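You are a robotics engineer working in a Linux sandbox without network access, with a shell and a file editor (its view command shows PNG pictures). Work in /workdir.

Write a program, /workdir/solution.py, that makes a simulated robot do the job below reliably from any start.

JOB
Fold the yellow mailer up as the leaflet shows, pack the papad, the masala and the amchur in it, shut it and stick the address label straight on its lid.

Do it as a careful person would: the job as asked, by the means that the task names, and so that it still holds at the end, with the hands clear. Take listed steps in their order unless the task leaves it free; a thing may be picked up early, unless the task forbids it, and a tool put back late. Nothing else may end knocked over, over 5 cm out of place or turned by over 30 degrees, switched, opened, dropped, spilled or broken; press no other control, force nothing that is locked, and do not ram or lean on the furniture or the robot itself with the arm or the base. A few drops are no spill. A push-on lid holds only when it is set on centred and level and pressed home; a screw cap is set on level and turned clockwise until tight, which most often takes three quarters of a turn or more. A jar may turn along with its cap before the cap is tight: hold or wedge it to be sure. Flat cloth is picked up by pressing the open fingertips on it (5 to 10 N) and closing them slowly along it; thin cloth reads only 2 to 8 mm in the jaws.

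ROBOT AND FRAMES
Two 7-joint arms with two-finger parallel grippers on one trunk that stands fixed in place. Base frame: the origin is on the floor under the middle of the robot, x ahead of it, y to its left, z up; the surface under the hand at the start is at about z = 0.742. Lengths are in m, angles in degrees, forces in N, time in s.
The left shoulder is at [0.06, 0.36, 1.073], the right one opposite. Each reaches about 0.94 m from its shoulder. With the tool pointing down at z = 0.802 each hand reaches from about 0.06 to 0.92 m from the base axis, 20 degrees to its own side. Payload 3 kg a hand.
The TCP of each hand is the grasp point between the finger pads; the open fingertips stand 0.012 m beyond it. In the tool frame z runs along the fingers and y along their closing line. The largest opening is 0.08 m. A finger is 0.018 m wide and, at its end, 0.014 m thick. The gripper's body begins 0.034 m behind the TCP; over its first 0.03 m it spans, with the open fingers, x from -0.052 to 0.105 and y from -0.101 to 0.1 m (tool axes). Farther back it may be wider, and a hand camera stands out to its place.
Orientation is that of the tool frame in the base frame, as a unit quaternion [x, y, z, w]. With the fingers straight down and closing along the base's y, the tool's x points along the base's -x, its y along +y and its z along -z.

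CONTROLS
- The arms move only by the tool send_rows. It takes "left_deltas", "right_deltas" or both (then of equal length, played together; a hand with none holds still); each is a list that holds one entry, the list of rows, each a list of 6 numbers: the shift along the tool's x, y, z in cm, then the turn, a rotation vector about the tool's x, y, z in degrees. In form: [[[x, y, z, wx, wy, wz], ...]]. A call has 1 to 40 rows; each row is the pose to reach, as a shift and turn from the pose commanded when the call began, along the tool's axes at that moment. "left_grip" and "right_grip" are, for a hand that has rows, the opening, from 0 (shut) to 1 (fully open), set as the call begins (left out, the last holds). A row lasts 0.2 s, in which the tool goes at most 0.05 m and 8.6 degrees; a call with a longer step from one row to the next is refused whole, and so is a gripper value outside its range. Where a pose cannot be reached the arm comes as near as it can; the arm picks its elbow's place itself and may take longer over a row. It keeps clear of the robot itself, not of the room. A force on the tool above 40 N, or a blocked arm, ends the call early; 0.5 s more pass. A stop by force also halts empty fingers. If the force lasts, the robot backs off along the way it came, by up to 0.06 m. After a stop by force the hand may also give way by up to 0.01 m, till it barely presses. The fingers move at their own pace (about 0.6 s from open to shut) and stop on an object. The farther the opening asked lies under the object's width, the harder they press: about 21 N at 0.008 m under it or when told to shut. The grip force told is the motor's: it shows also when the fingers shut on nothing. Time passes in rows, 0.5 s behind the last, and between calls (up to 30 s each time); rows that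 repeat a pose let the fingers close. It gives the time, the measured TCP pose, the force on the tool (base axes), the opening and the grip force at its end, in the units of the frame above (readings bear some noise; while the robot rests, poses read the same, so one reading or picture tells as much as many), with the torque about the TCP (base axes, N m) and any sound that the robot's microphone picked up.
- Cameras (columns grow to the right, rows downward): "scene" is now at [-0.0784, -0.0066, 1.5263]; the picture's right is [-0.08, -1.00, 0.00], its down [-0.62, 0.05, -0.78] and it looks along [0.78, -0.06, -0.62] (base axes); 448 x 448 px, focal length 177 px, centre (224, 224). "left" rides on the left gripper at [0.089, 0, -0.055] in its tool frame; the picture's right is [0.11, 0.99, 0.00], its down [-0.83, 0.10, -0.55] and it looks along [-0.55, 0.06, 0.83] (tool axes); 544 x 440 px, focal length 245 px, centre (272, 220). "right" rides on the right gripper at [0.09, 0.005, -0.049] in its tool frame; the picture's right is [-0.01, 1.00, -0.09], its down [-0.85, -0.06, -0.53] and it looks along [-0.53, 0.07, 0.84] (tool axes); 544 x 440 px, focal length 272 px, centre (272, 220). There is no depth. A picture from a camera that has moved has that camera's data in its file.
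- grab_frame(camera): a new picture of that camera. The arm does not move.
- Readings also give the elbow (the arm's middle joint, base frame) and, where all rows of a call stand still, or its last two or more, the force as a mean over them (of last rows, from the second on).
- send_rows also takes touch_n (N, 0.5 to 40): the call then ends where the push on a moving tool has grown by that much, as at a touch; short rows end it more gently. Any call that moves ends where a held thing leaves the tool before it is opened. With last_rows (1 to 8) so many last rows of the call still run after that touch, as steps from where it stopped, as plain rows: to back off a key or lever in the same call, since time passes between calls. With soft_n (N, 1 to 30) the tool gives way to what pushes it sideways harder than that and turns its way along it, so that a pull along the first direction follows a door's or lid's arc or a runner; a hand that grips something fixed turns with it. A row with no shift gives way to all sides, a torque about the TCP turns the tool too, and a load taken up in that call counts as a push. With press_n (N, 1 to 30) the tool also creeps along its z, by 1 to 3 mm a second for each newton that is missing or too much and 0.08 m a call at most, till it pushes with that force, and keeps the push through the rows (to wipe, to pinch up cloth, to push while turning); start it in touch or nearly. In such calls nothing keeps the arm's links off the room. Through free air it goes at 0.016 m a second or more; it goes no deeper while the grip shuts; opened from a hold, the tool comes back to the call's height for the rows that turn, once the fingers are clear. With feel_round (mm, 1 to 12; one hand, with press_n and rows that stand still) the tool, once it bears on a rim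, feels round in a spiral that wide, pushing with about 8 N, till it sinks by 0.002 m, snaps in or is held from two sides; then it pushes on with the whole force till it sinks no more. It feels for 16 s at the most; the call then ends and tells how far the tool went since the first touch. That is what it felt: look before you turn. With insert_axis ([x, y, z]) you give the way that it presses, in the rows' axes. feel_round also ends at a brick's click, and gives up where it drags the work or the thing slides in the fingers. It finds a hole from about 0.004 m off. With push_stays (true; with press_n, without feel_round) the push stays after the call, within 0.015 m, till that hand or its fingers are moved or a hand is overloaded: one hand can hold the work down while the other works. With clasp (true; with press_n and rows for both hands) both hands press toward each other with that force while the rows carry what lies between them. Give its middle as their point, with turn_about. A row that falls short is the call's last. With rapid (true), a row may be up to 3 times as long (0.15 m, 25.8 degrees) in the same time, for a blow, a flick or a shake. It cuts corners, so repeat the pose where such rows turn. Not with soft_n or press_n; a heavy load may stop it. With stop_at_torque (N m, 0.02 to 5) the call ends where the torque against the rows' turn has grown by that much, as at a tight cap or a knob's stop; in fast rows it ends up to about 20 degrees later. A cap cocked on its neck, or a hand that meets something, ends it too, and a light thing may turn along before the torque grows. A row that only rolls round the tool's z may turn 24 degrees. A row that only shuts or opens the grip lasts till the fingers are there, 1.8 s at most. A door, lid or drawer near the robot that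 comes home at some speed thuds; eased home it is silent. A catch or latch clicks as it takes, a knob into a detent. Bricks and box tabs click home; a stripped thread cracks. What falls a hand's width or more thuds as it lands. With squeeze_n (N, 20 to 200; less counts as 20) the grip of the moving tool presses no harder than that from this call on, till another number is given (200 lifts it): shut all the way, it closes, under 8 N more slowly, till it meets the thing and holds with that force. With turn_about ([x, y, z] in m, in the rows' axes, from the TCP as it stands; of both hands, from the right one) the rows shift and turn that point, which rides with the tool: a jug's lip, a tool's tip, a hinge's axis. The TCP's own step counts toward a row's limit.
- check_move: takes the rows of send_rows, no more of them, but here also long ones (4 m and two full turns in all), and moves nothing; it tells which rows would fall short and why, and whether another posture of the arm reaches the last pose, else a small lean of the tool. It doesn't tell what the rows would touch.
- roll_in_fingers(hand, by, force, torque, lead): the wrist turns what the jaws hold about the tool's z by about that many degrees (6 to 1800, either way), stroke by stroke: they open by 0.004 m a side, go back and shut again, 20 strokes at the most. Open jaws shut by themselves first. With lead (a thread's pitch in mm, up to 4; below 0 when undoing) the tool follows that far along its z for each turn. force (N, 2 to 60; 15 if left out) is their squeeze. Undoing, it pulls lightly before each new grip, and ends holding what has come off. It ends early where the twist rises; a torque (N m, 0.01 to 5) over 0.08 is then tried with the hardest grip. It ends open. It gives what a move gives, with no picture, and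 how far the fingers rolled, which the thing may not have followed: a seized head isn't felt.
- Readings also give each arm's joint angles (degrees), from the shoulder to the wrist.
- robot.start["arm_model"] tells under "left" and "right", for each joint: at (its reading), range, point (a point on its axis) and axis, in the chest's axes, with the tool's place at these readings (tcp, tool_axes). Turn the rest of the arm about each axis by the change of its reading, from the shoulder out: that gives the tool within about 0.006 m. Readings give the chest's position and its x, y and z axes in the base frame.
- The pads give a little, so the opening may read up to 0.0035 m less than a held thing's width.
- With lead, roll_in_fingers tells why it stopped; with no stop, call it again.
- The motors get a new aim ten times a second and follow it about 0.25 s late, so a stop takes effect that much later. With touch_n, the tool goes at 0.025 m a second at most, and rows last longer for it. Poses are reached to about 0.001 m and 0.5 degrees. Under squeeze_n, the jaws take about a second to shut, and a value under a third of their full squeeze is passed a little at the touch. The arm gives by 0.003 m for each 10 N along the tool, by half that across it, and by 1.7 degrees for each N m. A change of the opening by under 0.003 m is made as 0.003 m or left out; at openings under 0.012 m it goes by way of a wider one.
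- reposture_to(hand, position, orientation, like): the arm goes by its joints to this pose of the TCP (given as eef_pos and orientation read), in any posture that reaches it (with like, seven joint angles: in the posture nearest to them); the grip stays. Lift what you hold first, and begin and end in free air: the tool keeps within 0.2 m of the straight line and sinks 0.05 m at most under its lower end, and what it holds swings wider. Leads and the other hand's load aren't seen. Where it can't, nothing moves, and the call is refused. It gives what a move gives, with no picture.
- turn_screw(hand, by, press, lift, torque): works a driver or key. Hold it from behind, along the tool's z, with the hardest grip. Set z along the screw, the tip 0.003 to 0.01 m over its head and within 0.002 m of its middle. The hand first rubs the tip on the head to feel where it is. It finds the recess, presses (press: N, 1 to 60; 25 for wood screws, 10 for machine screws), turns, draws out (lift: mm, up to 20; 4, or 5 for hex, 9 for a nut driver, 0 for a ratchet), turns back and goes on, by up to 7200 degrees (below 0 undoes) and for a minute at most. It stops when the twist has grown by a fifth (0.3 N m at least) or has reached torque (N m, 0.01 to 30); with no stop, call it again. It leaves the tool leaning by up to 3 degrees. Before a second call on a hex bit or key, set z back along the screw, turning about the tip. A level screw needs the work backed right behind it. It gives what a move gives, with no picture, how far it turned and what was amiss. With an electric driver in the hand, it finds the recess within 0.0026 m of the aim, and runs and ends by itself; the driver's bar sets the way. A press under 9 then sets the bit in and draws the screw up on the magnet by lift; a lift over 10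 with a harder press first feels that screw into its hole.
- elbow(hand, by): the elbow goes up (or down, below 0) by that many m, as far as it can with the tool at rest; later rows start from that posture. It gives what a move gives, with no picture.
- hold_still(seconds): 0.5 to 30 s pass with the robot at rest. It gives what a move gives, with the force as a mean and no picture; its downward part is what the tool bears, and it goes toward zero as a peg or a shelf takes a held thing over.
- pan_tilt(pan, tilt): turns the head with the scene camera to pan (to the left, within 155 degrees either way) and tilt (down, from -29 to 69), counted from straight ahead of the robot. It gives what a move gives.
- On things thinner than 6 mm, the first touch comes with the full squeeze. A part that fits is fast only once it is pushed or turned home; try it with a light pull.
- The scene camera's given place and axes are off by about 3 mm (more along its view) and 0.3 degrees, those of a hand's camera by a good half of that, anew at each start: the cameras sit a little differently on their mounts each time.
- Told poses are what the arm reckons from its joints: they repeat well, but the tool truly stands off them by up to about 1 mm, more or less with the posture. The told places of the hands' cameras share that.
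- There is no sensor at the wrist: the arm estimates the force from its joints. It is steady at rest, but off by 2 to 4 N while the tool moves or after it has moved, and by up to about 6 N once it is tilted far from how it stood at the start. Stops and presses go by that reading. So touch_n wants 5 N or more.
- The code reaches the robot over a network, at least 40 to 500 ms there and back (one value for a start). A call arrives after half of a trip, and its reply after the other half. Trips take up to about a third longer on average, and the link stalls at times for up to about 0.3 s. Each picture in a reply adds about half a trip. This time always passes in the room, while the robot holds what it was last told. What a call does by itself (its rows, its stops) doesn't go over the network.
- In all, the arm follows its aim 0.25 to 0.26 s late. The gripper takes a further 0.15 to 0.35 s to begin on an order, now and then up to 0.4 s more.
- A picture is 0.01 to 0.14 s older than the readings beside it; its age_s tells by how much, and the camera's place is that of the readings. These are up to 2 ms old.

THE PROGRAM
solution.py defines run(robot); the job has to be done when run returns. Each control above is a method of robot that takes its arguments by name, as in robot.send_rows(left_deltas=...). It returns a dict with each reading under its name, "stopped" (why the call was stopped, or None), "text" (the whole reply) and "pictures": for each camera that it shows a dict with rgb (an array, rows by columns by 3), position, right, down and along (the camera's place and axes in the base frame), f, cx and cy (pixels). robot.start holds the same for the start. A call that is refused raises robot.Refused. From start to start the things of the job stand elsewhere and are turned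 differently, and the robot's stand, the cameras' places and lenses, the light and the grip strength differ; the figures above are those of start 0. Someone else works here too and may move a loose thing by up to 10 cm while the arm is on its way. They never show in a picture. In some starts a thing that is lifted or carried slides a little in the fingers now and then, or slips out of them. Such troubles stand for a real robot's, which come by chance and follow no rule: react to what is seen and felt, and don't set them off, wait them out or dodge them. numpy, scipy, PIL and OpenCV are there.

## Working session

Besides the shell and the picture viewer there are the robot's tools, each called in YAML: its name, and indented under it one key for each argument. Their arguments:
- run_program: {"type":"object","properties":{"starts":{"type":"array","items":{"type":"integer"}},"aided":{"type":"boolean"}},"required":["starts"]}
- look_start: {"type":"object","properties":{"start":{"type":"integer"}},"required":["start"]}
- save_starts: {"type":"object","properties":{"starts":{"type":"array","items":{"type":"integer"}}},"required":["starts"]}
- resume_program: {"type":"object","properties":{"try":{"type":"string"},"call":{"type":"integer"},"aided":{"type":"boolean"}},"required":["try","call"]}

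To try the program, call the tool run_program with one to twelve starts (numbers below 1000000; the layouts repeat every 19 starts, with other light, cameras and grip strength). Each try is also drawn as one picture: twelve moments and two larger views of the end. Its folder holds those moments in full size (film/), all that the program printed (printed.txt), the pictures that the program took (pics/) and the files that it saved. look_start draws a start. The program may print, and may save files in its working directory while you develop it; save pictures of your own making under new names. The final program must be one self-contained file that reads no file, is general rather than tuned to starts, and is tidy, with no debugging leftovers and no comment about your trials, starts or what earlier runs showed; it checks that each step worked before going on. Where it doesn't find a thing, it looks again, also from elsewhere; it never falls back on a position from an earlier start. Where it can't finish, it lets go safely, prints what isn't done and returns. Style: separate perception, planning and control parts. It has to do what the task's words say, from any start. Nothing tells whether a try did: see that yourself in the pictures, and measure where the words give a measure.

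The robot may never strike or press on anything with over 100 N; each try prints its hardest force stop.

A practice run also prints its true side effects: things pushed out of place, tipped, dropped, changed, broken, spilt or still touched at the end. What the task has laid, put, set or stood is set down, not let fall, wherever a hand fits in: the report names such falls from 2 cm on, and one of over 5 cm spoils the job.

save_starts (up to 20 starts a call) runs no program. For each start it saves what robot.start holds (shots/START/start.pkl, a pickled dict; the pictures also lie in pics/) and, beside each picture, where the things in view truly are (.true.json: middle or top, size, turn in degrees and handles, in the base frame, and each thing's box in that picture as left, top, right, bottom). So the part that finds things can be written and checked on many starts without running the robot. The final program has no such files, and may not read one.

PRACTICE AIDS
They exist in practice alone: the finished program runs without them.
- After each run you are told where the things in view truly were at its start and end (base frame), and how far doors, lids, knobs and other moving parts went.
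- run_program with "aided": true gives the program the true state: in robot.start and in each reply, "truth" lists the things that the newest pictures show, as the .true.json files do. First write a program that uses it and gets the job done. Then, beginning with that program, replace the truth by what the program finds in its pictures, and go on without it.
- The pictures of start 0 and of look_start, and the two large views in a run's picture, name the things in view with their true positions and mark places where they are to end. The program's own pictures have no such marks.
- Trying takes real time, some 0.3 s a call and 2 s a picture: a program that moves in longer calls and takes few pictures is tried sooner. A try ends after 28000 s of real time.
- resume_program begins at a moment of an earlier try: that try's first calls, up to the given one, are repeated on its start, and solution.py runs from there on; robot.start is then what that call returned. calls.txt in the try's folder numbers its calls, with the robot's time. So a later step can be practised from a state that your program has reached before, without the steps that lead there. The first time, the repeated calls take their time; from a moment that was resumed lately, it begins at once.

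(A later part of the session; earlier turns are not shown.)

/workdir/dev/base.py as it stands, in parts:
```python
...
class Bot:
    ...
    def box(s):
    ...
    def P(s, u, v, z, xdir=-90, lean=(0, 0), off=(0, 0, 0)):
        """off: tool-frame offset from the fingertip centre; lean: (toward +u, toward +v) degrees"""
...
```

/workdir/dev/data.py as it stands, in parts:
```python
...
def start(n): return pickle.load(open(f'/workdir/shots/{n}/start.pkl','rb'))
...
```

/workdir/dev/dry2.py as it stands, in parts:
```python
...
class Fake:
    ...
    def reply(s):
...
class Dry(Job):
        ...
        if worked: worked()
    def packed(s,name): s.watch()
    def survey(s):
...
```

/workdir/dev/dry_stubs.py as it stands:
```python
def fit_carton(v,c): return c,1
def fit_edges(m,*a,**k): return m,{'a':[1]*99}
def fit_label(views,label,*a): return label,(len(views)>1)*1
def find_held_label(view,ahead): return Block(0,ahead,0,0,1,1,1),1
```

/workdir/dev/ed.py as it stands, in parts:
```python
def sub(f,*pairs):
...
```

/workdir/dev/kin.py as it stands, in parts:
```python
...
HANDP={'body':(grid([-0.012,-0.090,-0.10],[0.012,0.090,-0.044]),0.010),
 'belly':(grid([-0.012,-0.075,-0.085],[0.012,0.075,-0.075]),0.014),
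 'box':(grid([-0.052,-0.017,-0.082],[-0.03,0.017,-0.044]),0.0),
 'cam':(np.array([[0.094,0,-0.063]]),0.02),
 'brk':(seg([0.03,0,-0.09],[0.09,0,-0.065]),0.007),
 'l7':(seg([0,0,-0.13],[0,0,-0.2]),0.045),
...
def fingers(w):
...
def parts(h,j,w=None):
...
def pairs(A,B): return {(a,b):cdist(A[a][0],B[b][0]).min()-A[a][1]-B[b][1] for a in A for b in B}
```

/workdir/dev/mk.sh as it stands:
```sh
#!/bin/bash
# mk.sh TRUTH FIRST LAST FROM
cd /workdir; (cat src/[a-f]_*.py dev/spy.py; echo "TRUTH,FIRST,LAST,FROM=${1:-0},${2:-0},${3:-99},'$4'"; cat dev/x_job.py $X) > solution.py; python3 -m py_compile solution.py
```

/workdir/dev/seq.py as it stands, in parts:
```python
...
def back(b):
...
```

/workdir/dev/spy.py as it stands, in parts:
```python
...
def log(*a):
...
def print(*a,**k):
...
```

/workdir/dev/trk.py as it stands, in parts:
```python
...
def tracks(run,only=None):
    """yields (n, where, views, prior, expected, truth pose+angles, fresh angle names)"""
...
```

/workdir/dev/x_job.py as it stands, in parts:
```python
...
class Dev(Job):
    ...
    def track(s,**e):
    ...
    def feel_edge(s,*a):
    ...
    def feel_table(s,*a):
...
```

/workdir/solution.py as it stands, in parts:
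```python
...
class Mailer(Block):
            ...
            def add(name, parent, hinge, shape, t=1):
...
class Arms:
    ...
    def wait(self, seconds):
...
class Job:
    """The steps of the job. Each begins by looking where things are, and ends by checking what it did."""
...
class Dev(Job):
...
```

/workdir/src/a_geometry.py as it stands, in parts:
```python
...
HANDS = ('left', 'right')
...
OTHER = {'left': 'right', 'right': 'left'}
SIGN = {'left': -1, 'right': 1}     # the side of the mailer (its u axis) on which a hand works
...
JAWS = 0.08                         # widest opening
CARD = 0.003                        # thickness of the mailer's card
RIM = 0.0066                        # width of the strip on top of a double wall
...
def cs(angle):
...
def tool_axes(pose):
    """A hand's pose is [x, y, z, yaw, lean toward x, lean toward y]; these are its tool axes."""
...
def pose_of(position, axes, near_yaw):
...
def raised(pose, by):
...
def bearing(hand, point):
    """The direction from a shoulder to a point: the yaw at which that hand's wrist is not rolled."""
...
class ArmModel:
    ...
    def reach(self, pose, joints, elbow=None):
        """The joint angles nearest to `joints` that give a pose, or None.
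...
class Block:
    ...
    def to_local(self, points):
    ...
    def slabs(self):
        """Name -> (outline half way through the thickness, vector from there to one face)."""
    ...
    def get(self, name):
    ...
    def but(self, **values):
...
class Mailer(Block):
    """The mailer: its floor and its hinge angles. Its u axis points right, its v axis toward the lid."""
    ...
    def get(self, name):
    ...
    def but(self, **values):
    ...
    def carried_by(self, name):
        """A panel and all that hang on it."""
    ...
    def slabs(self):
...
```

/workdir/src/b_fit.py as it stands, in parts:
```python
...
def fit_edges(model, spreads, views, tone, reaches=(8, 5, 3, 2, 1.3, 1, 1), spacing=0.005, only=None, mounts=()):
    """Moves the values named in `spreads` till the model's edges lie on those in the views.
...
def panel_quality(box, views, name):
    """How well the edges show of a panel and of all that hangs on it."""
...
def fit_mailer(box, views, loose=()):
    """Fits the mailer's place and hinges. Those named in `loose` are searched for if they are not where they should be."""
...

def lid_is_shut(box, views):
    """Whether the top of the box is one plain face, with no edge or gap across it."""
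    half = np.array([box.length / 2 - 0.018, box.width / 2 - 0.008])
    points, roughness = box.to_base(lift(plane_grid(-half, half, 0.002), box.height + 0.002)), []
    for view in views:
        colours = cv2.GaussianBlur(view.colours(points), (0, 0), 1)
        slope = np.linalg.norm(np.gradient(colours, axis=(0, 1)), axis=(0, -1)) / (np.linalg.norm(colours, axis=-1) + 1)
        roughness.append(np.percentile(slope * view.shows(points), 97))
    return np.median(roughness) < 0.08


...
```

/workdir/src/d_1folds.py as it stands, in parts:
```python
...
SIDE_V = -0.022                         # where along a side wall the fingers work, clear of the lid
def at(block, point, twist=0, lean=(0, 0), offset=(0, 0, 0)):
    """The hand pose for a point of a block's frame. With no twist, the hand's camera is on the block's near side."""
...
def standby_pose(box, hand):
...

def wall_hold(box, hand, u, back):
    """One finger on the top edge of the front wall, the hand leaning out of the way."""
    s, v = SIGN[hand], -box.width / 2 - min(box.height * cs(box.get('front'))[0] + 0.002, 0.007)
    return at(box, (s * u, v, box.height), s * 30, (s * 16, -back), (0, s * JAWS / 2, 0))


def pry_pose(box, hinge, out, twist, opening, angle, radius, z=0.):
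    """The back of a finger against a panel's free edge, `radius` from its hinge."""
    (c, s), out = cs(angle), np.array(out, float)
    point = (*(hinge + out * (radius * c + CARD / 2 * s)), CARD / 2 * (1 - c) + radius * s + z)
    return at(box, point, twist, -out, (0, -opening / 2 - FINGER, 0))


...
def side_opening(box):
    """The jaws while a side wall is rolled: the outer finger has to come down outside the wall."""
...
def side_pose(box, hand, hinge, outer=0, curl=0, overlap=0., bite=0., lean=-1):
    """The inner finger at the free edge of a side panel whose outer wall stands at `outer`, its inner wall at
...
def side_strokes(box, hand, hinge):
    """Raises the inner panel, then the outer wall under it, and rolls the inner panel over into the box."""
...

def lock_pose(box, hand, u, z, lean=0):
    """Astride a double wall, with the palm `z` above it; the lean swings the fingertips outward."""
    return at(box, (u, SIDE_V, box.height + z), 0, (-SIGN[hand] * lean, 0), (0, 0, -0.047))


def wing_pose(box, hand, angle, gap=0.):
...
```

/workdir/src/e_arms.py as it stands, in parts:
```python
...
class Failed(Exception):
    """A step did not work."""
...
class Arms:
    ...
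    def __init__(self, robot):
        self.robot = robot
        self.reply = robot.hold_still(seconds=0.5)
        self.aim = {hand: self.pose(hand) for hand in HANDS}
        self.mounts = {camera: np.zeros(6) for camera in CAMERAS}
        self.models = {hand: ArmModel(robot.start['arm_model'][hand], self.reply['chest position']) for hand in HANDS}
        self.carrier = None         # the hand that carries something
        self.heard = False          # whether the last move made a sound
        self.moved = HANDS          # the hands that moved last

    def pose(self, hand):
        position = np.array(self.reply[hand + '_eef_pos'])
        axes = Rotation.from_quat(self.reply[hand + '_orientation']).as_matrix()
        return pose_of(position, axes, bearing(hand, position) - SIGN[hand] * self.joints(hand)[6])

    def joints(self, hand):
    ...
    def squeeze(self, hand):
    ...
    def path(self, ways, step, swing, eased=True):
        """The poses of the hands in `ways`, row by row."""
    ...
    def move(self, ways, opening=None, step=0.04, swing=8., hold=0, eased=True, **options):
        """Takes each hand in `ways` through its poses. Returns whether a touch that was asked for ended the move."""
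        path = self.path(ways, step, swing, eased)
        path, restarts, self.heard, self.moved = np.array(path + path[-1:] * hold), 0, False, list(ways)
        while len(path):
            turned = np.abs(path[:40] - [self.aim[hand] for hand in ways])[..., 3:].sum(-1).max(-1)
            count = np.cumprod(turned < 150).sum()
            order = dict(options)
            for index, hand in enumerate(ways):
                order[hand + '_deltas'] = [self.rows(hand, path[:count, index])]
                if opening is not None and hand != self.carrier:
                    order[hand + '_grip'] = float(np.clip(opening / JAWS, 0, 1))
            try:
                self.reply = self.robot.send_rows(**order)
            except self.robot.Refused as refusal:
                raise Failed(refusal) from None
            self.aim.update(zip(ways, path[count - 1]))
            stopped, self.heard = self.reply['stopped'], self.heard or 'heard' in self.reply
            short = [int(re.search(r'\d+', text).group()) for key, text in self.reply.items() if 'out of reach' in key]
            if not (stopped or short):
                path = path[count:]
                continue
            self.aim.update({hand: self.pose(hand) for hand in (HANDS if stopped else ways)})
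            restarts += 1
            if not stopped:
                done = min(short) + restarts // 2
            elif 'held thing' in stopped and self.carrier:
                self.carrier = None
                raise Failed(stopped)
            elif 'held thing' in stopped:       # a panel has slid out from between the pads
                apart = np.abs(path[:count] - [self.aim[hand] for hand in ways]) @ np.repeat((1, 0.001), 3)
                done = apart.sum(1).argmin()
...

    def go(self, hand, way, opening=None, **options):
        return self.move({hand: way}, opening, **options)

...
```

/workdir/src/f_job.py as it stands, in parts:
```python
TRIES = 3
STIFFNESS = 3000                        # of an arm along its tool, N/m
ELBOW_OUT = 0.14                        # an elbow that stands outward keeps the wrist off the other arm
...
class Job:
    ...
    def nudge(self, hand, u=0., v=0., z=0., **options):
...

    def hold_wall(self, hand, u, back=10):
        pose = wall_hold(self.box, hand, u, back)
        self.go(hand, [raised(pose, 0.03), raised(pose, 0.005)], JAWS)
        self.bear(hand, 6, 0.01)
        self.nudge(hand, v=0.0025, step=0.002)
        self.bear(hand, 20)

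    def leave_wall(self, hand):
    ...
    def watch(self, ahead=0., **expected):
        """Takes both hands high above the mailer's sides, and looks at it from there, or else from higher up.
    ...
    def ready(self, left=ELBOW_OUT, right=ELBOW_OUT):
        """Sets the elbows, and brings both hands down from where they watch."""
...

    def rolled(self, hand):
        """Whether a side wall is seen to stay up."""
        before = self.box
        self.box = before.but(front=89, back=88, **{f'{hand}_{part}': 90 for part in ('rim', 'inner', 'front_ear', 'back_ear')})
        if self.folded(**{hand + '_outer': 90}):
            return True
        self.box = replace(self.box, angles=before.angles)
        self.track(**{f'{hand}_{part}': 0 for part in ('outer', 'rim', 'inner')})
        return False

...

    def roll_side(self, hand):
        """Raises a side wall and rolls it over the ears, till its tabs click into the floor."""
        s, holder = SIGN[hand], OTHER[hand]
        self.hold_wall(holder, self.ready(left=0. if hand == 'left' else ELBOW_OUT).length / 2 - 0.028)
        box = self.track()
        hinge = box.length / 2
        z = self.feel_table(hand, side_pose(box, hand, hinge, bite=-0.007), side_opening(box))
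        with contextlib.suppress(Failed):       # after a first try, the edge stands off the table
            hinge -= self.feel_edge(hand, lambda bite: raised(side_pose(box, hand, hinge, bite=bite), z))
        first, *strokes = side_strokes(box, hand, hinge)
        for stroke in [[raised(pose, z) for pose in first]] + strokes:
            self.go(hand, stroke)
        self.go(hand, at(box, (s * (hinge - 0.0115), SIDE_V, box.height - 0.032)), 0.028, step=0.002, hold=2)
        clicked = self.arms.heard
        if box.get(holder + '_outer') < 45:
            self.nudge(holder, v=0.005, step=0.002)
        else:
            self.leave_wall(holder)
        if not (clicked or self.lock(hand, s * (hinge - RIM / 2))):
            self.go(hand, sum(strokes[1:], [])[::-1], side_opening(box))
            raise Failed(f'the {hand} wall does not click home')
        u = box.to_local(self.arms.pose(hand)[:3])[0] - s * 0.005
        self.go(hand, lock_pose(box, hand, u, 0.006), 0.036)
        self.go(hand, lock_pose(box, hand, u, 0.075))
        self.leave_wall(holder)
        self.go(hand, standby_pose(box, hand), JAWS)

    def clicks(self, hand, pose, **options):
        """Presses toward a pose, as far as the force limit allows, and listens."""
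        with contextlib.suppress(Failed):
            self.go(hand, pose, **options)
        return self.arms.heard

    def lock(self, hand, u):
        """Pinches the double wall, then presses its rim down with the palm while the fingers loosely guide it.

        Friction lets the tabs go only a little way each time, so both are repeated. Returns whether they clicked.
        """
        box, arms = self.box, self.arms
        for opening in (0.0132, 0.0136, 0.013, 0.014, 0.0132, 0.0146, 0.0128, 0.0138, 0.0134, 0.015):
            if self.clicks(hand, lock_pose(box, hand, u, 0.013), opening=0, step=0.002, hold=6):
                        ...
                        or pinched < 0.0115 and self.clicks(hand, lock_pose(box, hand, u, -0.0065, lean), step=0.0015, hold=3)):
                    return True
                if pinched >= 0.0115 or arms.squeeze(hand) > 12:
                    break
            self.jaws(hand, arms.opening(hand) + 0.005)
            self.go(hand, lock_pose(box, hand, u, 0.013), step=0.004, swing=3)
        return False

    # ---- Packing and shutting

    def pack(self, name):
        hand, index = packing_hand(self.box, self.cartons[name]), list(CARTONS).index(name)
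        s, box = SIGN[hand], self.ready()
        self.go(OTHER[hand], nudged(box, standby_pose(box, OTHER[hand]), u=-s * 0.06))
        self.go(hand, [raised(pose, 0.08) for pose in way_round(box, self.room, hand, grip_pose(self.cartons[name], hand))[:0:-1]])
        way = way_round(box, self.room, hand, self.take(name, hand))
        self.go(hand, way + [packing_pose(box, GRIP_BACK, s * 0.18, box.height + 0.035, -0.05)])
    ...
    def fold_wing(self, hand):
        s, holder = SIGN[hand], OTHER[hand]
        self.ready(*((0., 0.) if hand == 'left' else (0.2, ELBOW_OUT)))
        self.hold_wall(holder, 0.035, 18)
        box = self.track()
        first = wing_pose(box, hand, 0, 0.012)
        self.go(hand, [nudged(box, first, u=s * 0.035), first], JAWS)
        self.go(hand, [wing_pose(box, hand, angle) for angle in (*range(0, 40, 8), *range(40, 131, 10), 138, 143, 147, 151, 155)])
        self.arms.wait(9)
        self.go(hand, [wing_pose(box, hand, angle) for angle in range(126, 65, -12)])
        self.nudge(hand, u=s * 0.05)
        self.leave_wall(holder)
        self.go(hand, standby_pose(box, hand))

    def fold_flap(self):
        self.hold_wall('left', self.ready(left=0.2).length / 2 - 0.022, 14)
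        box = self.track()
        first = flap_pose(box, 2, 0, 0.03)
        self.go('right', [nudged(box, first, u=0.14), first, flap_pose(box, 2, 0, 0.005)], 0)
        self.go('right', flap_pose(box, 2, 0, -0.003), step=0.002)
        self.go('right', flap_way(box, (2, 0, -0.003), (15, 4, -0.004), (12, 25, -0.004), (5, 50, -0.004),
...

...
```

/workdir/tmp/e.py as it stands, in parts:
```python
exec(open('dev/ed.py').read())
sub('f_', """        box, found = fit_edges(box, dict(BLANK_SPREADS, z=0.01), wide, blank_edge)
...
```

```bash
cd /workdir && cat > tmp/wclear.py <<'P'
import sys; sys.path.insert(0,'/workdir/dev')
import kin
exec(open('/workdir/dev/trk.py').read())
def cloud(box,names):
    o=[]
    for n in names:
        out,half=box.slabs()[n]; c=out.mean(0)
        e=np.vstack([np.linspace(a,b,12) for a,b in zip(out,np.roll(out,-1,0))]); o+=[c+k*(e-c) for k in (1,.8,.5)]
    return np.vstack(o)
def hp(pose,w=0.08):
    R=tool_axes(pose); o={k:(v@R.T+pose[:3],r) for k,(v,r) in kin.HANDP.items()}; o['fing']=(kin.fingers(w)@R.T+pose[:3],0); return o
def hold(box,hand,u,back,twist=30,side=16):
    s, v = SIGN[hand], -box.width / 2 - 0.002+0.0025
    return at(box, (s * u, v, box.height), s * twist, (s * side, -back), (0, s * JAWS / 2, 0))
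def mk(L,W,H,x=.54,y=.03,yaw=-73,**a): return Mailer(x,y,.742,yaw,L/1e3,W/1e3,H/1e3,dict(front=90,back=89,lid=4,right_wing=92,**a))
def least(P): k=min(P,key=P.get); return f"{P[k]*1e3:.0f}{k[0]}/{k[1]}"
if __name__=='__main__':
  for dims in ((176,110,64),(189,106,63),(163,101,64),(176,101,64),(195,101,64),(178,107,58),(165,101,58)):
    b=mk(*dims); b2=mk(*dims,left_wing=92)
    W={'w':(cloud(b,['right_wing']),0.0015)}; W2={'w':(cloud(b2,['left_wing']),0.0015)}
    print(dims,'wing:',*[least(kin.pairs(hp(hold(b,'right',u,bk,tw)),W)) for u,bk,tw in ((.035,18,30),(.035,18,15),(.035,26,30),(.035,24,20),(.05,18,30),(.02,18,30))],
      '| flap:',*[least(kin.pairs(hp(hold(b2,'left',b.length/2-.022,bk,tw)),W2)) for bk,tw in ((14,30),(20,30),(14,20))])
P
OMP_NUM_THREADS=1 python3 tmp/wclear.py
```

```text
(176, 110, 64) wing: -0box/w 10box/w 8box/w 13box/w 6box/w 10box/w | flap: 10box/w 16box/w 14box/w
(189, 106, 63) wing: 2box/w 5box/w 6box/w 9box/w 0box/w 12body/w | flap: 7box/w 13box/w 12box/w
(163, 101, 64) wing: 2box/w 3box/w 4box/w 7box/w 1box/w 1box/w | flap: 2box/w 9box/w 10box/w
(176, 101, 64) wing: 0box/w 2box/w 1box/w 6box/w 0box/w 6box/w | flap: 2box/w 9box/w 10box/w
(195, 101, 64) wing: 2box/w -1box/w 6box/w 2box/w 1box/w 5body/w | flap: 2box/w 9box/w 10box/w
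(178, 107, 58) wing: 0box/w 13box/w 11box/w 16box/w 8box/w 12box/w | flap: 12box/w 18box/w 16box/w
(165, 101, 58) wing: 0box/w 9box/w 8box/w 13box/w 6box/w 4box/w | flap: 7box/w 13box/w 12box/w
```

```bash
cd /workdir && cat > tmp/wclear2.py <<'P'
exec(open('/workdir/tmp/wclear.py').read().split("if __name__")[0])
def usual(hand,pose,out):
    near = np.array([20 - 400 * out, 25, 400 * out, 125, 0, 50, SIGN[hand] * (bearing(hand, pose) - pose[3])])
    return ARMS[hand].reach(pose, near, -SIGN[hand] * out)
def follow(hand,j,a,b):
    for p in np.linspace(a,b,10): j=ARMS[hand].reach(p,j) if j is not None else None
    return j
def thin(P): return {k:(v[::3] if len(v)>60 else v,r) for k,(v,r) in P.items()}
hand=sys.argv[1]; hd=OTHER[hand]; outs=dict(left=0,right=0) if hand=='left' else dict(left=.2,right=.14)
for u,bk,tw,sd in ((.035,18,30,16),(.035,26,15,16),(.035,28,20,16),(.035,24,5,16),(.035,28,10,16),(.02,26,15,16),(.045,28,15,16),(.035,24,0,16)):
    w=min(min(kin.pairs(hp(hold(mk(*d),'right',u,bk,tw,sd)),{'w':(cloud(mk(*d),['right_wing']),0.0015)}).values()) for d in ((163,101,64),(176,101,64),(195,101,64)))
    o=[]
    for st in ((.54,.03,-73),(.47,-.05,-74),(.7,.1,-75),(.59,-.09,-85)):
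        b=mk(165,103,56,*st); sb={h:standby_pose(b,h) for h in HANDS}; J={h:usual(h,sb[h],outs[h]) for h in HANDS}
        jh=follow(hd,J[hd],sb[hd],hold(b,hd,u,bk,tw,sd))
        if jh is None: o.append('noIK'); continue
        A=thin(kin.parts(hd,jh,.08)); j=J[hand]; p=sb[hand]; best={}
        for a in (0,60,100,130,155):
            q=wing_pose(b,hand,a); j=follow(hand,j,p,q); p=q
            if a: 
                for k,v in kin.pairs(A,thin(kin.parts(hand,j,.08))).items(): best[k]=min(best.get(k,9),v)
        o.append(least(best)+f' j4:{jh[3]:.0f} j6:{jh[5]:.0f}')
    print(u,bk,tw,sd,f'wing {w*1e3:.0f} |',' | '.join(o))
P
OMP_NUM_THREADS=1 python3 tmp/wclear2.py left; OMP_NUM_THREADS=1 python3 tmp/wclear2.py right
```

```text
0.035 18 30 16 wing 0 | 90body/fing j4:135 j6:-4 | 90body/fing j4:146 j6:-19 | 90body/fing j4:98 j6:15 | 90body/fing j4:138 j6:-7
0.035 26 15 16 wing 8 | 85body/fing j4:139 j6:-21 | 85body/fing j4:138 j6:8 | 85body/fing j4:104 j6:1 | 85body/fing j4:142 j6:-24
0.035 28 20 16 wing 7 | 90body/fing j4:139 j6:-23 | 85l5ah/l5ah j4:138 j6:10 | 90body/fing j4:105 j6:-2 | 90body/fing j4:143 j6:-27
0.035 24 5 16 wing 13 | 78body/fing j4:138 j6:-18 | 78body/fing j4:138 j6:7 | 78body/fing j4:104 j6:4 | 78body/fing j4:142 j6:-22
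0.035 28 10 16 wing 14 | 84body/fing j4:139 j6:-25 | 84body/fing j4:139 j6:10 | 84body/fing j4:105 j6:-2 | 84body/fing j4:143 j6:-29
0.02 26 15 16 wing 7 | 76body/cam j4:138 j6:-20 | 76body/cam j4:137 j6:8 | 76body/cam j4:103 j6:1 | 76body/cam j4:142 j6:-24
0.045 28 15 16 wing 13 | 92body/fing j4:140 j6:-24 | 92body/fing j4:139 j6:10 | 92body/fing j4:106 j6:-2 | 92body/fing j4:143 j6:-28
0.035 24 0 16 wing 16 | 76body/fing j4:138 j6:-19 | 76body/fing j4:139 j6:7 | 76body/fing j4:105 j6:3 | 76body/fing j4:142 j6:-23
0.035 18 30 16 wing 0 | 88body/body j4:137 j6:30 | 88body/body j4:137 j6:33 | 88body/body j4:116 j6:32 | 88body/body j4:117 j6:33
0.035 26 15 16 wing 8 | 83body/body j4:141 j6:45 | noIK | 83body/body j4:119 j6:32 | 83body/body j4:120 j6:35
0.035 28 20 16 wing 7 | 89body/body j4:140 j6:42 | noIK | 89body/body j4:119 j6:33 | 89body/body j4:120 j6:37
0.035 24 5 16 wing 13 | noIK | noIK | 75body/body j4:120 j6:31 | 75body/body j4:120 j6:34
0.035 28 10 16 wing 14 | noIK | noIK | 82body/body j4:120 j6:33 | 82body/body j4:120 j6:37
0.02 26 15 16 wing 7 | 76body/body j4:139 j6:46 | noIK | 76body/body j4:118 j6:32 | 76body/body j4:118 j6:36
0.045 28 15 16 wing 13 | 91body/body j4:143 j6:49 | noIK | 91body/body j4:121 j6:32 | 91body/body j4:121 j6:36
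0.035 24 0 16 wing 16 | noIK | noIK | 73body/body j4:120 j6:30 | 73body/body j4:120 j6:34
```

```bash
cd /workdir && sed -i 's/^for u,bk,tw,sd in .*/for u,bk,tw,sd in eval(sys.argv[2]):/' tmp/wclear2.py && OMP_NUM_THREADS=1 python3 tmp/wclear2.py left "[(0,18,30,16),(0,18,20,16),(0,18,15,12),(0,18,15,16),(0,18,10,12),(0,18,20,10),(.01,18,15,10),(.035,18,0,16),(.035,20,-10,16)]"
```

```text
0 18 30 16 wing -5 | 58body/cam j4:133 j6:-5 | 58body/cam j4:144 j6:-22 | 58body/cam j4:95 j6:15 | 58body/cam j4:137 j6:-7
0 18 20 16 wing 10 | 56body/cam j4:134 j6:-5 | 56body/cam j4:144 j6:-28 | 56body/cam j4:97 j6:15 | 56body/cam j4:138 j6:-8
0 18 15 12 wing 11 | 52body/cam j4:135 j6:-4 | 52body/cam j4:150 j6:-17 | 52body/cam j4:97 j6:16 | 52body/cam j4:139 j6:-7
0 18 15 16 wing 7 | 56body/cam j4:134 j6:-6 | 56body/cam j4:144 j6:-31 | 56body/cam j4:98 j6:14 | 56body/cam j4:138 j6:-8
0 18 10 12 wing 7 | 52body/cam j4:135 j6:-5 | 52body/cam j4:150 j6:-19 | 52body/cam j4:98 j6:15 | 52body/cam j4:139 j6:-7
0 18 20 10 wing 9 | 50body/cam j4:135 j6:-3 | 50body/cam j4:151 j6:-14 | 50body/cam j4:97 j6:17 | 50body/cam j4:139 j6:-5
0.01 18 15 10 wing 4 | 60body/cam j4:136 j6:-4 | 60body/cam j4:152 j6:-15 | 60body/cam j4:98 j6:16 | 60body/cam j4:140 j6:-6
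0.035 18 0 16 wing 9 | 71body/fing j4:136 j6:-7 | 71body/body j4:138 j6:-1 | 71body/fing j4:102 j6:13 | 71body/fing j4:140 j6:-10
0.035 20 -10 16 wing 16 | 69body/fing j4:137 j6:-12 | 69body/fing j4:139 j6:3 | 69body/fing j4:104 j6:9 | 69body/fing j4:141 j6:-16
```

```bash
cd /workdir && OMP_NUM_THREADS=1 python3 tmp/wclear2.py left "[(.035,18,-10,10),(.035,16,-15,10),(.035,18,-15,12),(.04,16,-20,12)]"; cat > tmp/w3.py <<'P'
exec(open('/workdir/tmp/wclear2.py').read().split("hand=sys.argv")[0])
for du,bk,tw in ((.022,14,30),(.018,18,30),(.016,14,30),(.016,16,30),(.018,14,20)):
    w=min(min(kin.pairs(hp(hold(mk(*d),'right',d[0]/2e3-du,bk,tw)),{'w':(cloud(mk(*d),['right_wing']),0.0015)}).values()) for d in ((176,101,64),))
    o=[]
    for st in ((.54,.03,-73),(.47,-.05,-74),(.7,.1,-75),(.59,-.09,-85)):
        b=mk(185,103,56,*st); sb=standby_pose(b,'left'); j=follow('left',usual('left',sb,.2),sb,hold(b,'left',b.length/2-du,bk,tw)); o.append(str(None if j is None else j.round().astype(int).tolist()))
    print(du,bk,tw,f'{w*1e3:.0f}',*o)
P
OMP_NUM_THREADS=1 python3 tmp/w3.py
```

```text
0.035 18 -10 10 wing 14 | 61body/body j4:139 j6:-6 | 61body/body j4:152 j6:-22 | 61body/body j4:103 j6:14 | 61body/body j4:143 j6:-9
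0.035 16 -15 10 wing 15 | 58body/body j4:138 j6:-3 | 58body/body j4:151 j6:-17 | 58body/body j4:103 j6:16 | 58body/body j4:142 j6:-5
0.035 18 -15 12 wing 17 | 62body/fing j4:138 j6:-7 | 62body/fing j4:150 j6:-30 | 62body/fing j4:104 j6:13 | 62body/fing j4:142 j6:-10
0.04 16 -20 12 wing 19 | 63body/body j4:138 j6:-4 | 63body/body j4:151 j6:-21 | 63body/body j4:104 j6:16 | 63body/body j4:142 j6:-6
0.022 14 30 2 [-43, 44, 59, 140, -105, 27, 90] [-28, 40, 59, 142, -106, 29, 106] [-48, 60, 59, 119, -88, 32, 53] [-27, 57, 58, 120, -92, 32, 67]
0.018 18 30 8 [-44, 43, 60, 141, -112, 29, 97] [-28, 39, 60, 143, -111, 32, 111] [-48, 58, 58, 120, -96, 30, 59] [-27, 55, 57, 121, -99, 32, 74]
0.016 14 30 7 [-44, 43, 59, 141, -106, 26, 90] [-30, 40, 59, 142, -107, 29, 106] [-49, 60, 59, 120, -88, 32, 52] [-28, 56, 58, 121, -92, 32, 67]
0.016 16 30 8 [-44, 43, 60, 141, -109, 28, 94] [-29, 39, 60, 143, -109, 30, 108] [-49, 59, 59, 120, -92, 31, 56] [-28, 56, 57, 121, -95, 32, 70]
0.018 14 20 14 [-43, 43, 59, 141, -107, 26, 102] [-28, 39, 59, 143, -108, 28, 117] [-49, 58, 58, 120, -89, 30, 64] [-27, 55, 57, 122, -92, 31, 78]
```

```bash
cd /workdir && cat > tmp/side.py <<'P'
exec(open('/workdir/dev/trk.py').read())
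STATES=((0,0,0),(0,5,20),(0,10,40),(25,10,45),(52,15,60),(52,43,70),(90,90,90))
def scores(box,views,hand):
    names=[f'{hand}_{p}' for p in ('outer','rim','inner')]; o=[]
    for a in STATES:
        m=box.but(**dict(zip(names,a)))
        if a[0]<90: m=fit_edges(m,{names[0]:6,names[2]:8},views,card_edge,(8,5,3,2,1),only=names)[0]
        o.append((panel_quality(m,views,names[0]),[round(m.get(k)) for k in names]))
    return o
for run in sys.argv[1:]:
    for n,w,views,prior,e,t,A,T in tracks(run):
        hs=[h for h in HANDS if h+'_outer' in e and len(e)==1]
        if not hs: continue
        h=hs[0]; b=fit_mailer(prior.but(**e),views)[0]; t0=time.time(); s=scores(b,views,h); best=max(s[:-1])
        print(run,n,h[0],'true',[round(A.get(f'{h}_{p}',-1)) for p in ('outer','rim','inner')],f'locked {s[-1][0]:.2f} best other {best[0]:.2f}',best[1])
P
OMP_NUM_THREADS=1 python3 tmp/side.py 073_38 073_4 080_57 080_58 080_67 080_68 080_69 080_70 078_4 078_26 074_38 074_34
```

```text
073_38 285 l true [48, 27, 39] locked 0.40 best other 0.70 [48, 15, 51]
073_38 316 l true [45, 27, 38] locked 0.40 best other 0.75 [45, 15, 50]
073_38 347 l true [45, 27, 38] locked 0.40 best other 0.77 [45, 15, 51]
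073_4 320 l true [90, 80, 99] locked 0.73 best other 0.37 [-5, 0, 0]
073_4 351 r true [-1, 13, 38] locked 0.50 best other 0.54 [48, 43, 71]
073_4 384 r true [-1, 13, 40] locked 0.51 best other 0.60 [50, 15, 50]
073_4 415 r true [-1, 13, 40] locked 0.51 best other 0.64 [49, 15, 50]
080_57 308 l true [90, 78, 101] locked 0.72 best other 0.38 [2, 10, 40]
080_57 344 r true [-1, -1, -1] locked 0.64 best other 0.93 [1, 0, 0]
080_58 279 l true [90, 81, 99] locked 0.73 best other 0.33 [3, 10, 39]
080_58 318 r true [90, 80, 99] locked 0.75 best other 0.43 [65, 43, 54]
080_67 289 l true [90, 79, 100] locked 0.72 best other 0.37 [0, 10, 38]
080_67 330 r true [90, 95, -1] locked 0.74 best other 0.41 [66, 15, 67]
080_68 300 l true [90, 87, 92] locked 0.73 best other 0.39 [64, 43, 54]
080_68 341 r true [90, 84, 95] locked 0.78 best other 0.44 [66, 43, 53]
080_69 397 l true [90, 93, 86] locked 0.80 best other 0.33 [67, 15, 58]
080_69 440 r true [90, 95, 85] locked 0.72 best other 0.39 [66, 15, 64]
080_70 328 l true [90, 83, 96] locked 0.75 best other 0.38 [-2, 10, 38]
080_70 368 r true [90, 95, 86] locked 0.71 best other 0.41 [65, 43, 55]
078_4 333 l true [90, 84, 96] locked 0.68 best other 0.33 [66, 15, 50]
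078_4 386 r true [90, 92, 88] locked 0.74 best other 0.40 [67, 15, 60]
078_26 298 l true [90, 81, 99] locked 0.69 best other 0.33 [65, 43, 66]
078_26 339 r true [90, 94, 86] locked 0.77 best other 0.43 [65, 43, 54]
074_38 299 l true [90, 85, 94] locked 0.75 best other 0.38 [65, 43, 67]
074_38 356 r true [90, 95, 85] locked 0.80 best other 0.44 [63, 43, 57]
074_34 315 l true [90, 80, 99] locked 0.74 best other 0.40 [-3, 10, 41]
074_34 354 r true [90, 94, 86] locked 0.77 best other 0.46 [66, 43, 55]
```

```bash
cd /workdir && cp -r src src_bak_080 && cat dev/ed.py && python3 - <<'P'
exec(open('dev/ed.py').read())
sub('b_', '''def lid_is_shut(box, views):''', '''def find_side(box, views, side):
    """The mailer as it is given, or with a side panel unrolled as far as shows best."""
    hinges, models = box.carried_by(side + '_outer'), [box]
    for outer, curl in ((0, 0), (0, 25), (0, 50), (25, 55), (50, 55), (50, 75), (50, 95), (50, 115)):
        guess = box.but(**dict(zip(hinges, (outer, curl / 3, 2 * curl / 3))))
        models.append(fit_edges(guess, dict.fromkeys(hinges[::2], 7), views, card_edge, (8, 5, 3, 2, 1), only=hinges)[0])
    return max(models, key=lambda model: panel_quality(model, views, hinges[0]))


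def lid_is_shut(box, views):''')

sub('d_1', ('def wall_hold(', 'def pry_pose('), '''def wall_hold(box, hand, u, back=10, aside=16, twist=30):
    """One finger on the top edge of the front wall, the hand leaning out of the way."""
    s, v = SIGN[hand], -box.width / 2 - min(box.height * cs(box.get('front'))[0] + 0.002, 0.007)
    return at(box, (s * u, v, box.height), s * twist, (s * aside, -back), (0, s * JAWS / 2, 0))


''',
'''def lock_pose(box, hand, u, z, lean=0):''', '''def corner_pose(box, hand, outer, gap=0.):
    """The outer finger against the top of a side wall that stands half open, the inner finger above its inner panel."""
    (c, sine), s = cs(outer), SIGN[hand]
    return at(box, (s * (box.length / 2 + box.height * c + CARD / 2 + gap), SIDE_V, box.height * sine), 0,
              (s * min(30, 104 - outer), 0), (0, -s * side_opening(box) / 2, -0.007))


def righting_way(box, hand):
    """Pushes a side wall upright again that has been rolled over but has sprung back."""
    rest = box.get(hand + '_outer')
    first = corner_pose(box, hand, rest, 0.008)
    return [raised(first, 0.07), first] + [corner_pose(box, hand, outer) for outer in np.linspace(rest + 5, 87, 6)]


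def lock_pose(box, hand, u, z, lean=0):''')

sub('e_', '''        self.aim = {hand: self.pose(hand) for hand in HANDS}
        self.mounts''', '''        self.aim = dict.fromkeys(HANDS, np.zeros(6))
        self.aim = {hand: self.pose(hand) for hand in HANDS}
        self.mounts''',
'''        self.heard = False          # whether the last move made a sound
''', '''        self.clicked = False        # whether a click has been heard since this was cleared
''',
'''        position = np.array(self.reply[hand + '_eef_pos'])
        axes = Rotation.from_quat(self.reply[hand + '_orientation']).as_matrix()
        return pose_of(position, axes, bearing(hand, position) - SIGN[hand] * self.joints(hand)[6])
''', '''        axes = Rotation.from_quat(self.reply[hand + '_orientation']).as_matrix()
        return pose_of(self.reply[hand + '_eef_pos'], axes, self.aim[hand][3])
''',
'''        path, restarts, self.heard, self.moved = np.array(path + path[-1:] * hold), 0, False, list(ways)
''', '''        path, restarts, self.moved = np.array(path + path[-1:] * hold), 0, list(ways)
''',
'''            stopped, self.heard = self.reply['stopped'], self.heard or 'heard' in self.reply
''', '''            stopped, self.clicked = self.reply['stopped'], self.clicked or 'click' in self.reply.get('heard', '')
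''',
'''            self.aim.update({hand: self.pose(hand) for hand in (HANDS if stopped else ways)})
''', '''            self.aim.update({hand: self.pose(hand) for hand in ways})
            if stopped and len(ways) == 1:
                self.press_again(OTHER[self.moved[0]], stopped)
''',
'''    def go(self, hand, way''', '''    def press_again(self, hand, stopped):
        """A stop also relaxes the hand that only held the work down. Unless it was the cause, it takes up its push again."""
        pressing, self.aim[hand] = self.aim[hand], self.pose(hand)
        if hand + ' hand' not in stopped and self.aim[hand][2] - pressing[2] > 0.002:
            self.go(hand, pressing, step=0.002)
            self.moved = [OTHER[hand]]

    def go(self, hand, way''')

sub('f_', '''    def hold_wall(self, hand, u, back=10):
        pose = wall_hold(self.box, hand, u, back)
''', '''    def hold_wall(self, hand, u, **stance):
        pose = wall_hold(self.box, hand, u, **stance)
''',
('    def rolled(self, hand):', '    def packed('), '''    def rolled(self, hand):
        """Whether a side wall has clicked home and is seen to stay up."""
        if self.arms.clicked:
            parts = 'outer', 'rim', 'inner', 'front_ear', 'back_ear'
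            self.box = self.box.but(front=89, back=88, **{f'{hand}_{part}': 90 for part in parts})
        self.box = find_side(self.watch(), self.views, hand)
        return self.box.get(hand + '_outer') == 90

''',
('    def roll_side(self, hand):', '    # ---- Packing and shutting'), '''    def roll_side(self, hand):
        """Raises a side wall and rolls it over the ears, till its tab clicks into the floor."""
        s, holder = SIGN[hand], OTHER[hand]
        self.hold_wall(holder, self.ready(left=0. if hand == 'left' else ELBOW_OUT).length / 2 - 0.028)
        box, self.arms.clicked = self.track(), False
        hinge = box.length / 2
        if box.get(hand + '_rim') + box.get(hand + '_inner') > 82:
            strokes = [righting_way(box, hand), side_strokes(box, hand, hinge)[-1]]
        else:
            z = self.feel_table(hand, side_pose(box, hand, hinge, bite=-0.007), side_opening(box))
            with contextlib.suppress(Failed):       # once it has been lifted, the edge stands off the table
                hinge -= self.feel_edge(hand, lambda bite: raised(side_pose(box, hand, hinge, bite=bite), z))
            strokes = side_strokes(box, hand, hinge)
            strokes[0] = [raised(pose, z) for pose in strokes[0]]
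        for stroke in strokes:
            self.go(hand, stroke, side_opening(box))
        self.go(hand, at(box, (s * (hinge - 0.0115), SIDE_V, box.height - 0.032)), 0.028, step=0.002, hold=2)
        if box.get(holder + '_outer') < 45:
            self.nudge(holder, v=0.005, step=0.002)
        else:
            self.leave_wall(holder)
        self.lock(hand, s * (hinge - RIM / 2))
        if not self.arms.clicked:
            self.go(hand, sum(side_strokes(box, hand, hinge)[2:], [])[::-1], side_opening(box))
            raise Failed(f'the {hand} wall does not click home')
        u = box.to_local(self.arms.pose(hand)[:3])[0] - s * 0.005
        self.go(hand, lock_pose(box, hand, u, 0.006), 0.036)
        self.go(hand, lock_pose(box, hand, u, 0.075))
        self.leave_wall(holder)
        self.go(hand, standby_pose(box, hand), JAWS)

    def push(self, hand, pose, opening=None, **options):
        """Presses toward a pose as far as the force limit allows, unless the tab has clicked. Returns the force."""
        with contextlib.suppress(Failed):
            if not self.arms.clicked:
                self.go(hand, pose, opening, **options)
            return np.linalg.norm(self.arms.force(hand))
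        return FORCE_LIMIT

    def lock(self, hand, u):
        """Pinches the double wall, then presses its rim down with the palm while the fingers loosely guide it.

        Friction lets the tab go only a little way each time, so both are repeated till it clicks.
        """
        box, arms, depth = self.box, self.arms, 0.0065
        for opening in (0.0132, 0.0136, 0.013, 0.014, 0.0132, 0.0146, 0.0128, 0.0138, 0.0134, 0.015):
            self.push(hand, lock_pose(box, hand, u, 0.013), 0, step=0.002, hold=6)
            u, pinched = box.to_local(arms.pose(hand)[:3])[0], arms.opening(hand)
            if arms.clicked or pinched < 0.0055:
                return
            self.push(hand, lock_pose(box, hand, u, 0.013), max(opening, pinched + 0.0035), hold=4)
            for lean in (10, 12, 10, 12, 13, 14):
                self.push(hand, lock_pose(box, hand, u, 0.005, lean), step=0.003, swing=2)
                if pinched >= 0.0115:
                    break
                force = self.push(hand, lock_pose(box, hand, u, -depth, lean), step=0.0015, hold=3)
                depth = min(depth + np.clip((31 - force) / STIFFNESS, -0.002, 0.002), 0.014)
                if arms.squeeze(hand) > 12:
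                    break
            self.push(hand, arms.aim[hand], arms.opening(hand) + 0.005, hold=1)
            self.push(hand, lock_pose(box, hand, u, 0.013), step=0.004, swing=3)

''',
'''        self.ready(*((0., 0.) if hand == 'left' else (0.2, ELBOW_OUT)))
        self.hold_wall(holder, 0.035, 18)
''', '''        if hand == 'right':
            self.ready(left=0.2)
            self.hold_wall(holder, 0.035, back=18)
        else:                                   # turned away from the wing that is already folded in
            self.ready(0., 0.)
            self.hold_wall(holder, 0.035, back=16, aside=10, twist=-15)
''',
'''self.ready(left=0.2).length / 2 - 0.022, 14)''', '''self.ready(left=0.2).length / 2 - 0.017, back=14, twist=26)''',
'''STIFFNESS = 3000 ''', '''FORCE_LIMIT = 40                        # at which the robot stops a move, N
STIFFNESS = 3000 ''')
P
grep -n "heard\|\.clicks\|wall_hold" src/*.py dev/x_job.py dev/dry_stubs.py dev/dry2.py dev/spy.py
```

```text
def sub(f,*pairs):
    f='/workdir/src/'+[x for x in __import__('os').listdir('/workdir/src') if x.startswith(f)][0]; s=open(f).read()
    for a,b in zip(pairs[::2],pairs[1::2]):
        if isinstance(a,tuple): i=s.index(a[0]); j=s.index(a[1],i) if a[1] else len(s); s=s[:i]+b+s[j:]
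        else: assert s.count(a)==1,(a,s.count(a)); s=s.replace(a,b)
    open(f,'w').write(s)
src/d_1folds.py:66:def wall_hold(box, hand, u, back=10, aside=16, twist=30):
src/d_1folds.py:239:            wall_hold(box, hand, 0.07, 18), nudged(box, wing_pose(box, hand, 0, 0.012), u=s * 0.035),
src/e_arms.py:40:        self.clicked = False        # whether a click has been heard since this was cleared
src/e_arms.py:102:            stopped, self.clicked = self.reply['stopped'], self.clicked or 'click' in self.reply.get('heard', '')
src/f_job.py:63:        pose = wall_hold(self.box, hand, u, **stance)
dev/dry2.py:18:        r={'stopped':None,'time':s.t,'heard':1,'chest position':s.start['chest position']}
dev/spy.py:27:                if 'out of reach' in a or a in ('heard',): log(f'[{s.n}] ##', where[:2], a[:24], str(v)[:150])
```

```bash
cd /workdir && python3 - <<'P'
exec(open('dev/ed.py').read())
sub('f_', "return self.box.get(hand + '_outer') == 90", "return self.box.get(hand + '_outer') > 80")
P
sed -i "s/'heard':1/'heard':'click'/" dev/dry2.py
cat > tmp/x1.py <<'P'
_seen=set()
def _lock(s,hand,u):
    mode=int(s.robot.start['left_joint angles'][0]*10+s.robot.start['right_joint angles'][1]*10)%2
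    if hand not in _seen and s.box.z*0==0 and INJECT(s):
        _seen.add(hand); log('  ## INJECT',hand,mode)
        if (mode+(hand=='left'))%2: s.push(hand,lock_pose(s.box,hand,u,0.013),0,step=0.002,hold=6); s.arms.wait(20)
        return
    Job.lock(s,hand,u)
Dev.lock=_lock
INJECT=lambda s: True
_fs=find_side
def find_side(b,v,h):
    b=_fs(b,v,h); log('  ## side',[round(b.get(f'{h}_{p}')) for p in ('outer','rim','inner')]); return b
P
cat src/[a-z]_*.py > solution.py; OMP_NUM_THREADS=1 timeout 500 python3 dev/dry2.py 1 2>&1 | tail -8; X=tmp/x1.py dev/mk.sh 0 0 99; grep -n "start" dev/spy.py
```

```text
1 [0.51, -0.03, -85.0] 
12:        s.r = robot; s.start = robot.start; s.Refused = robot.Refused; s.n = 0; s.T = {}; s.see(s.start)
```

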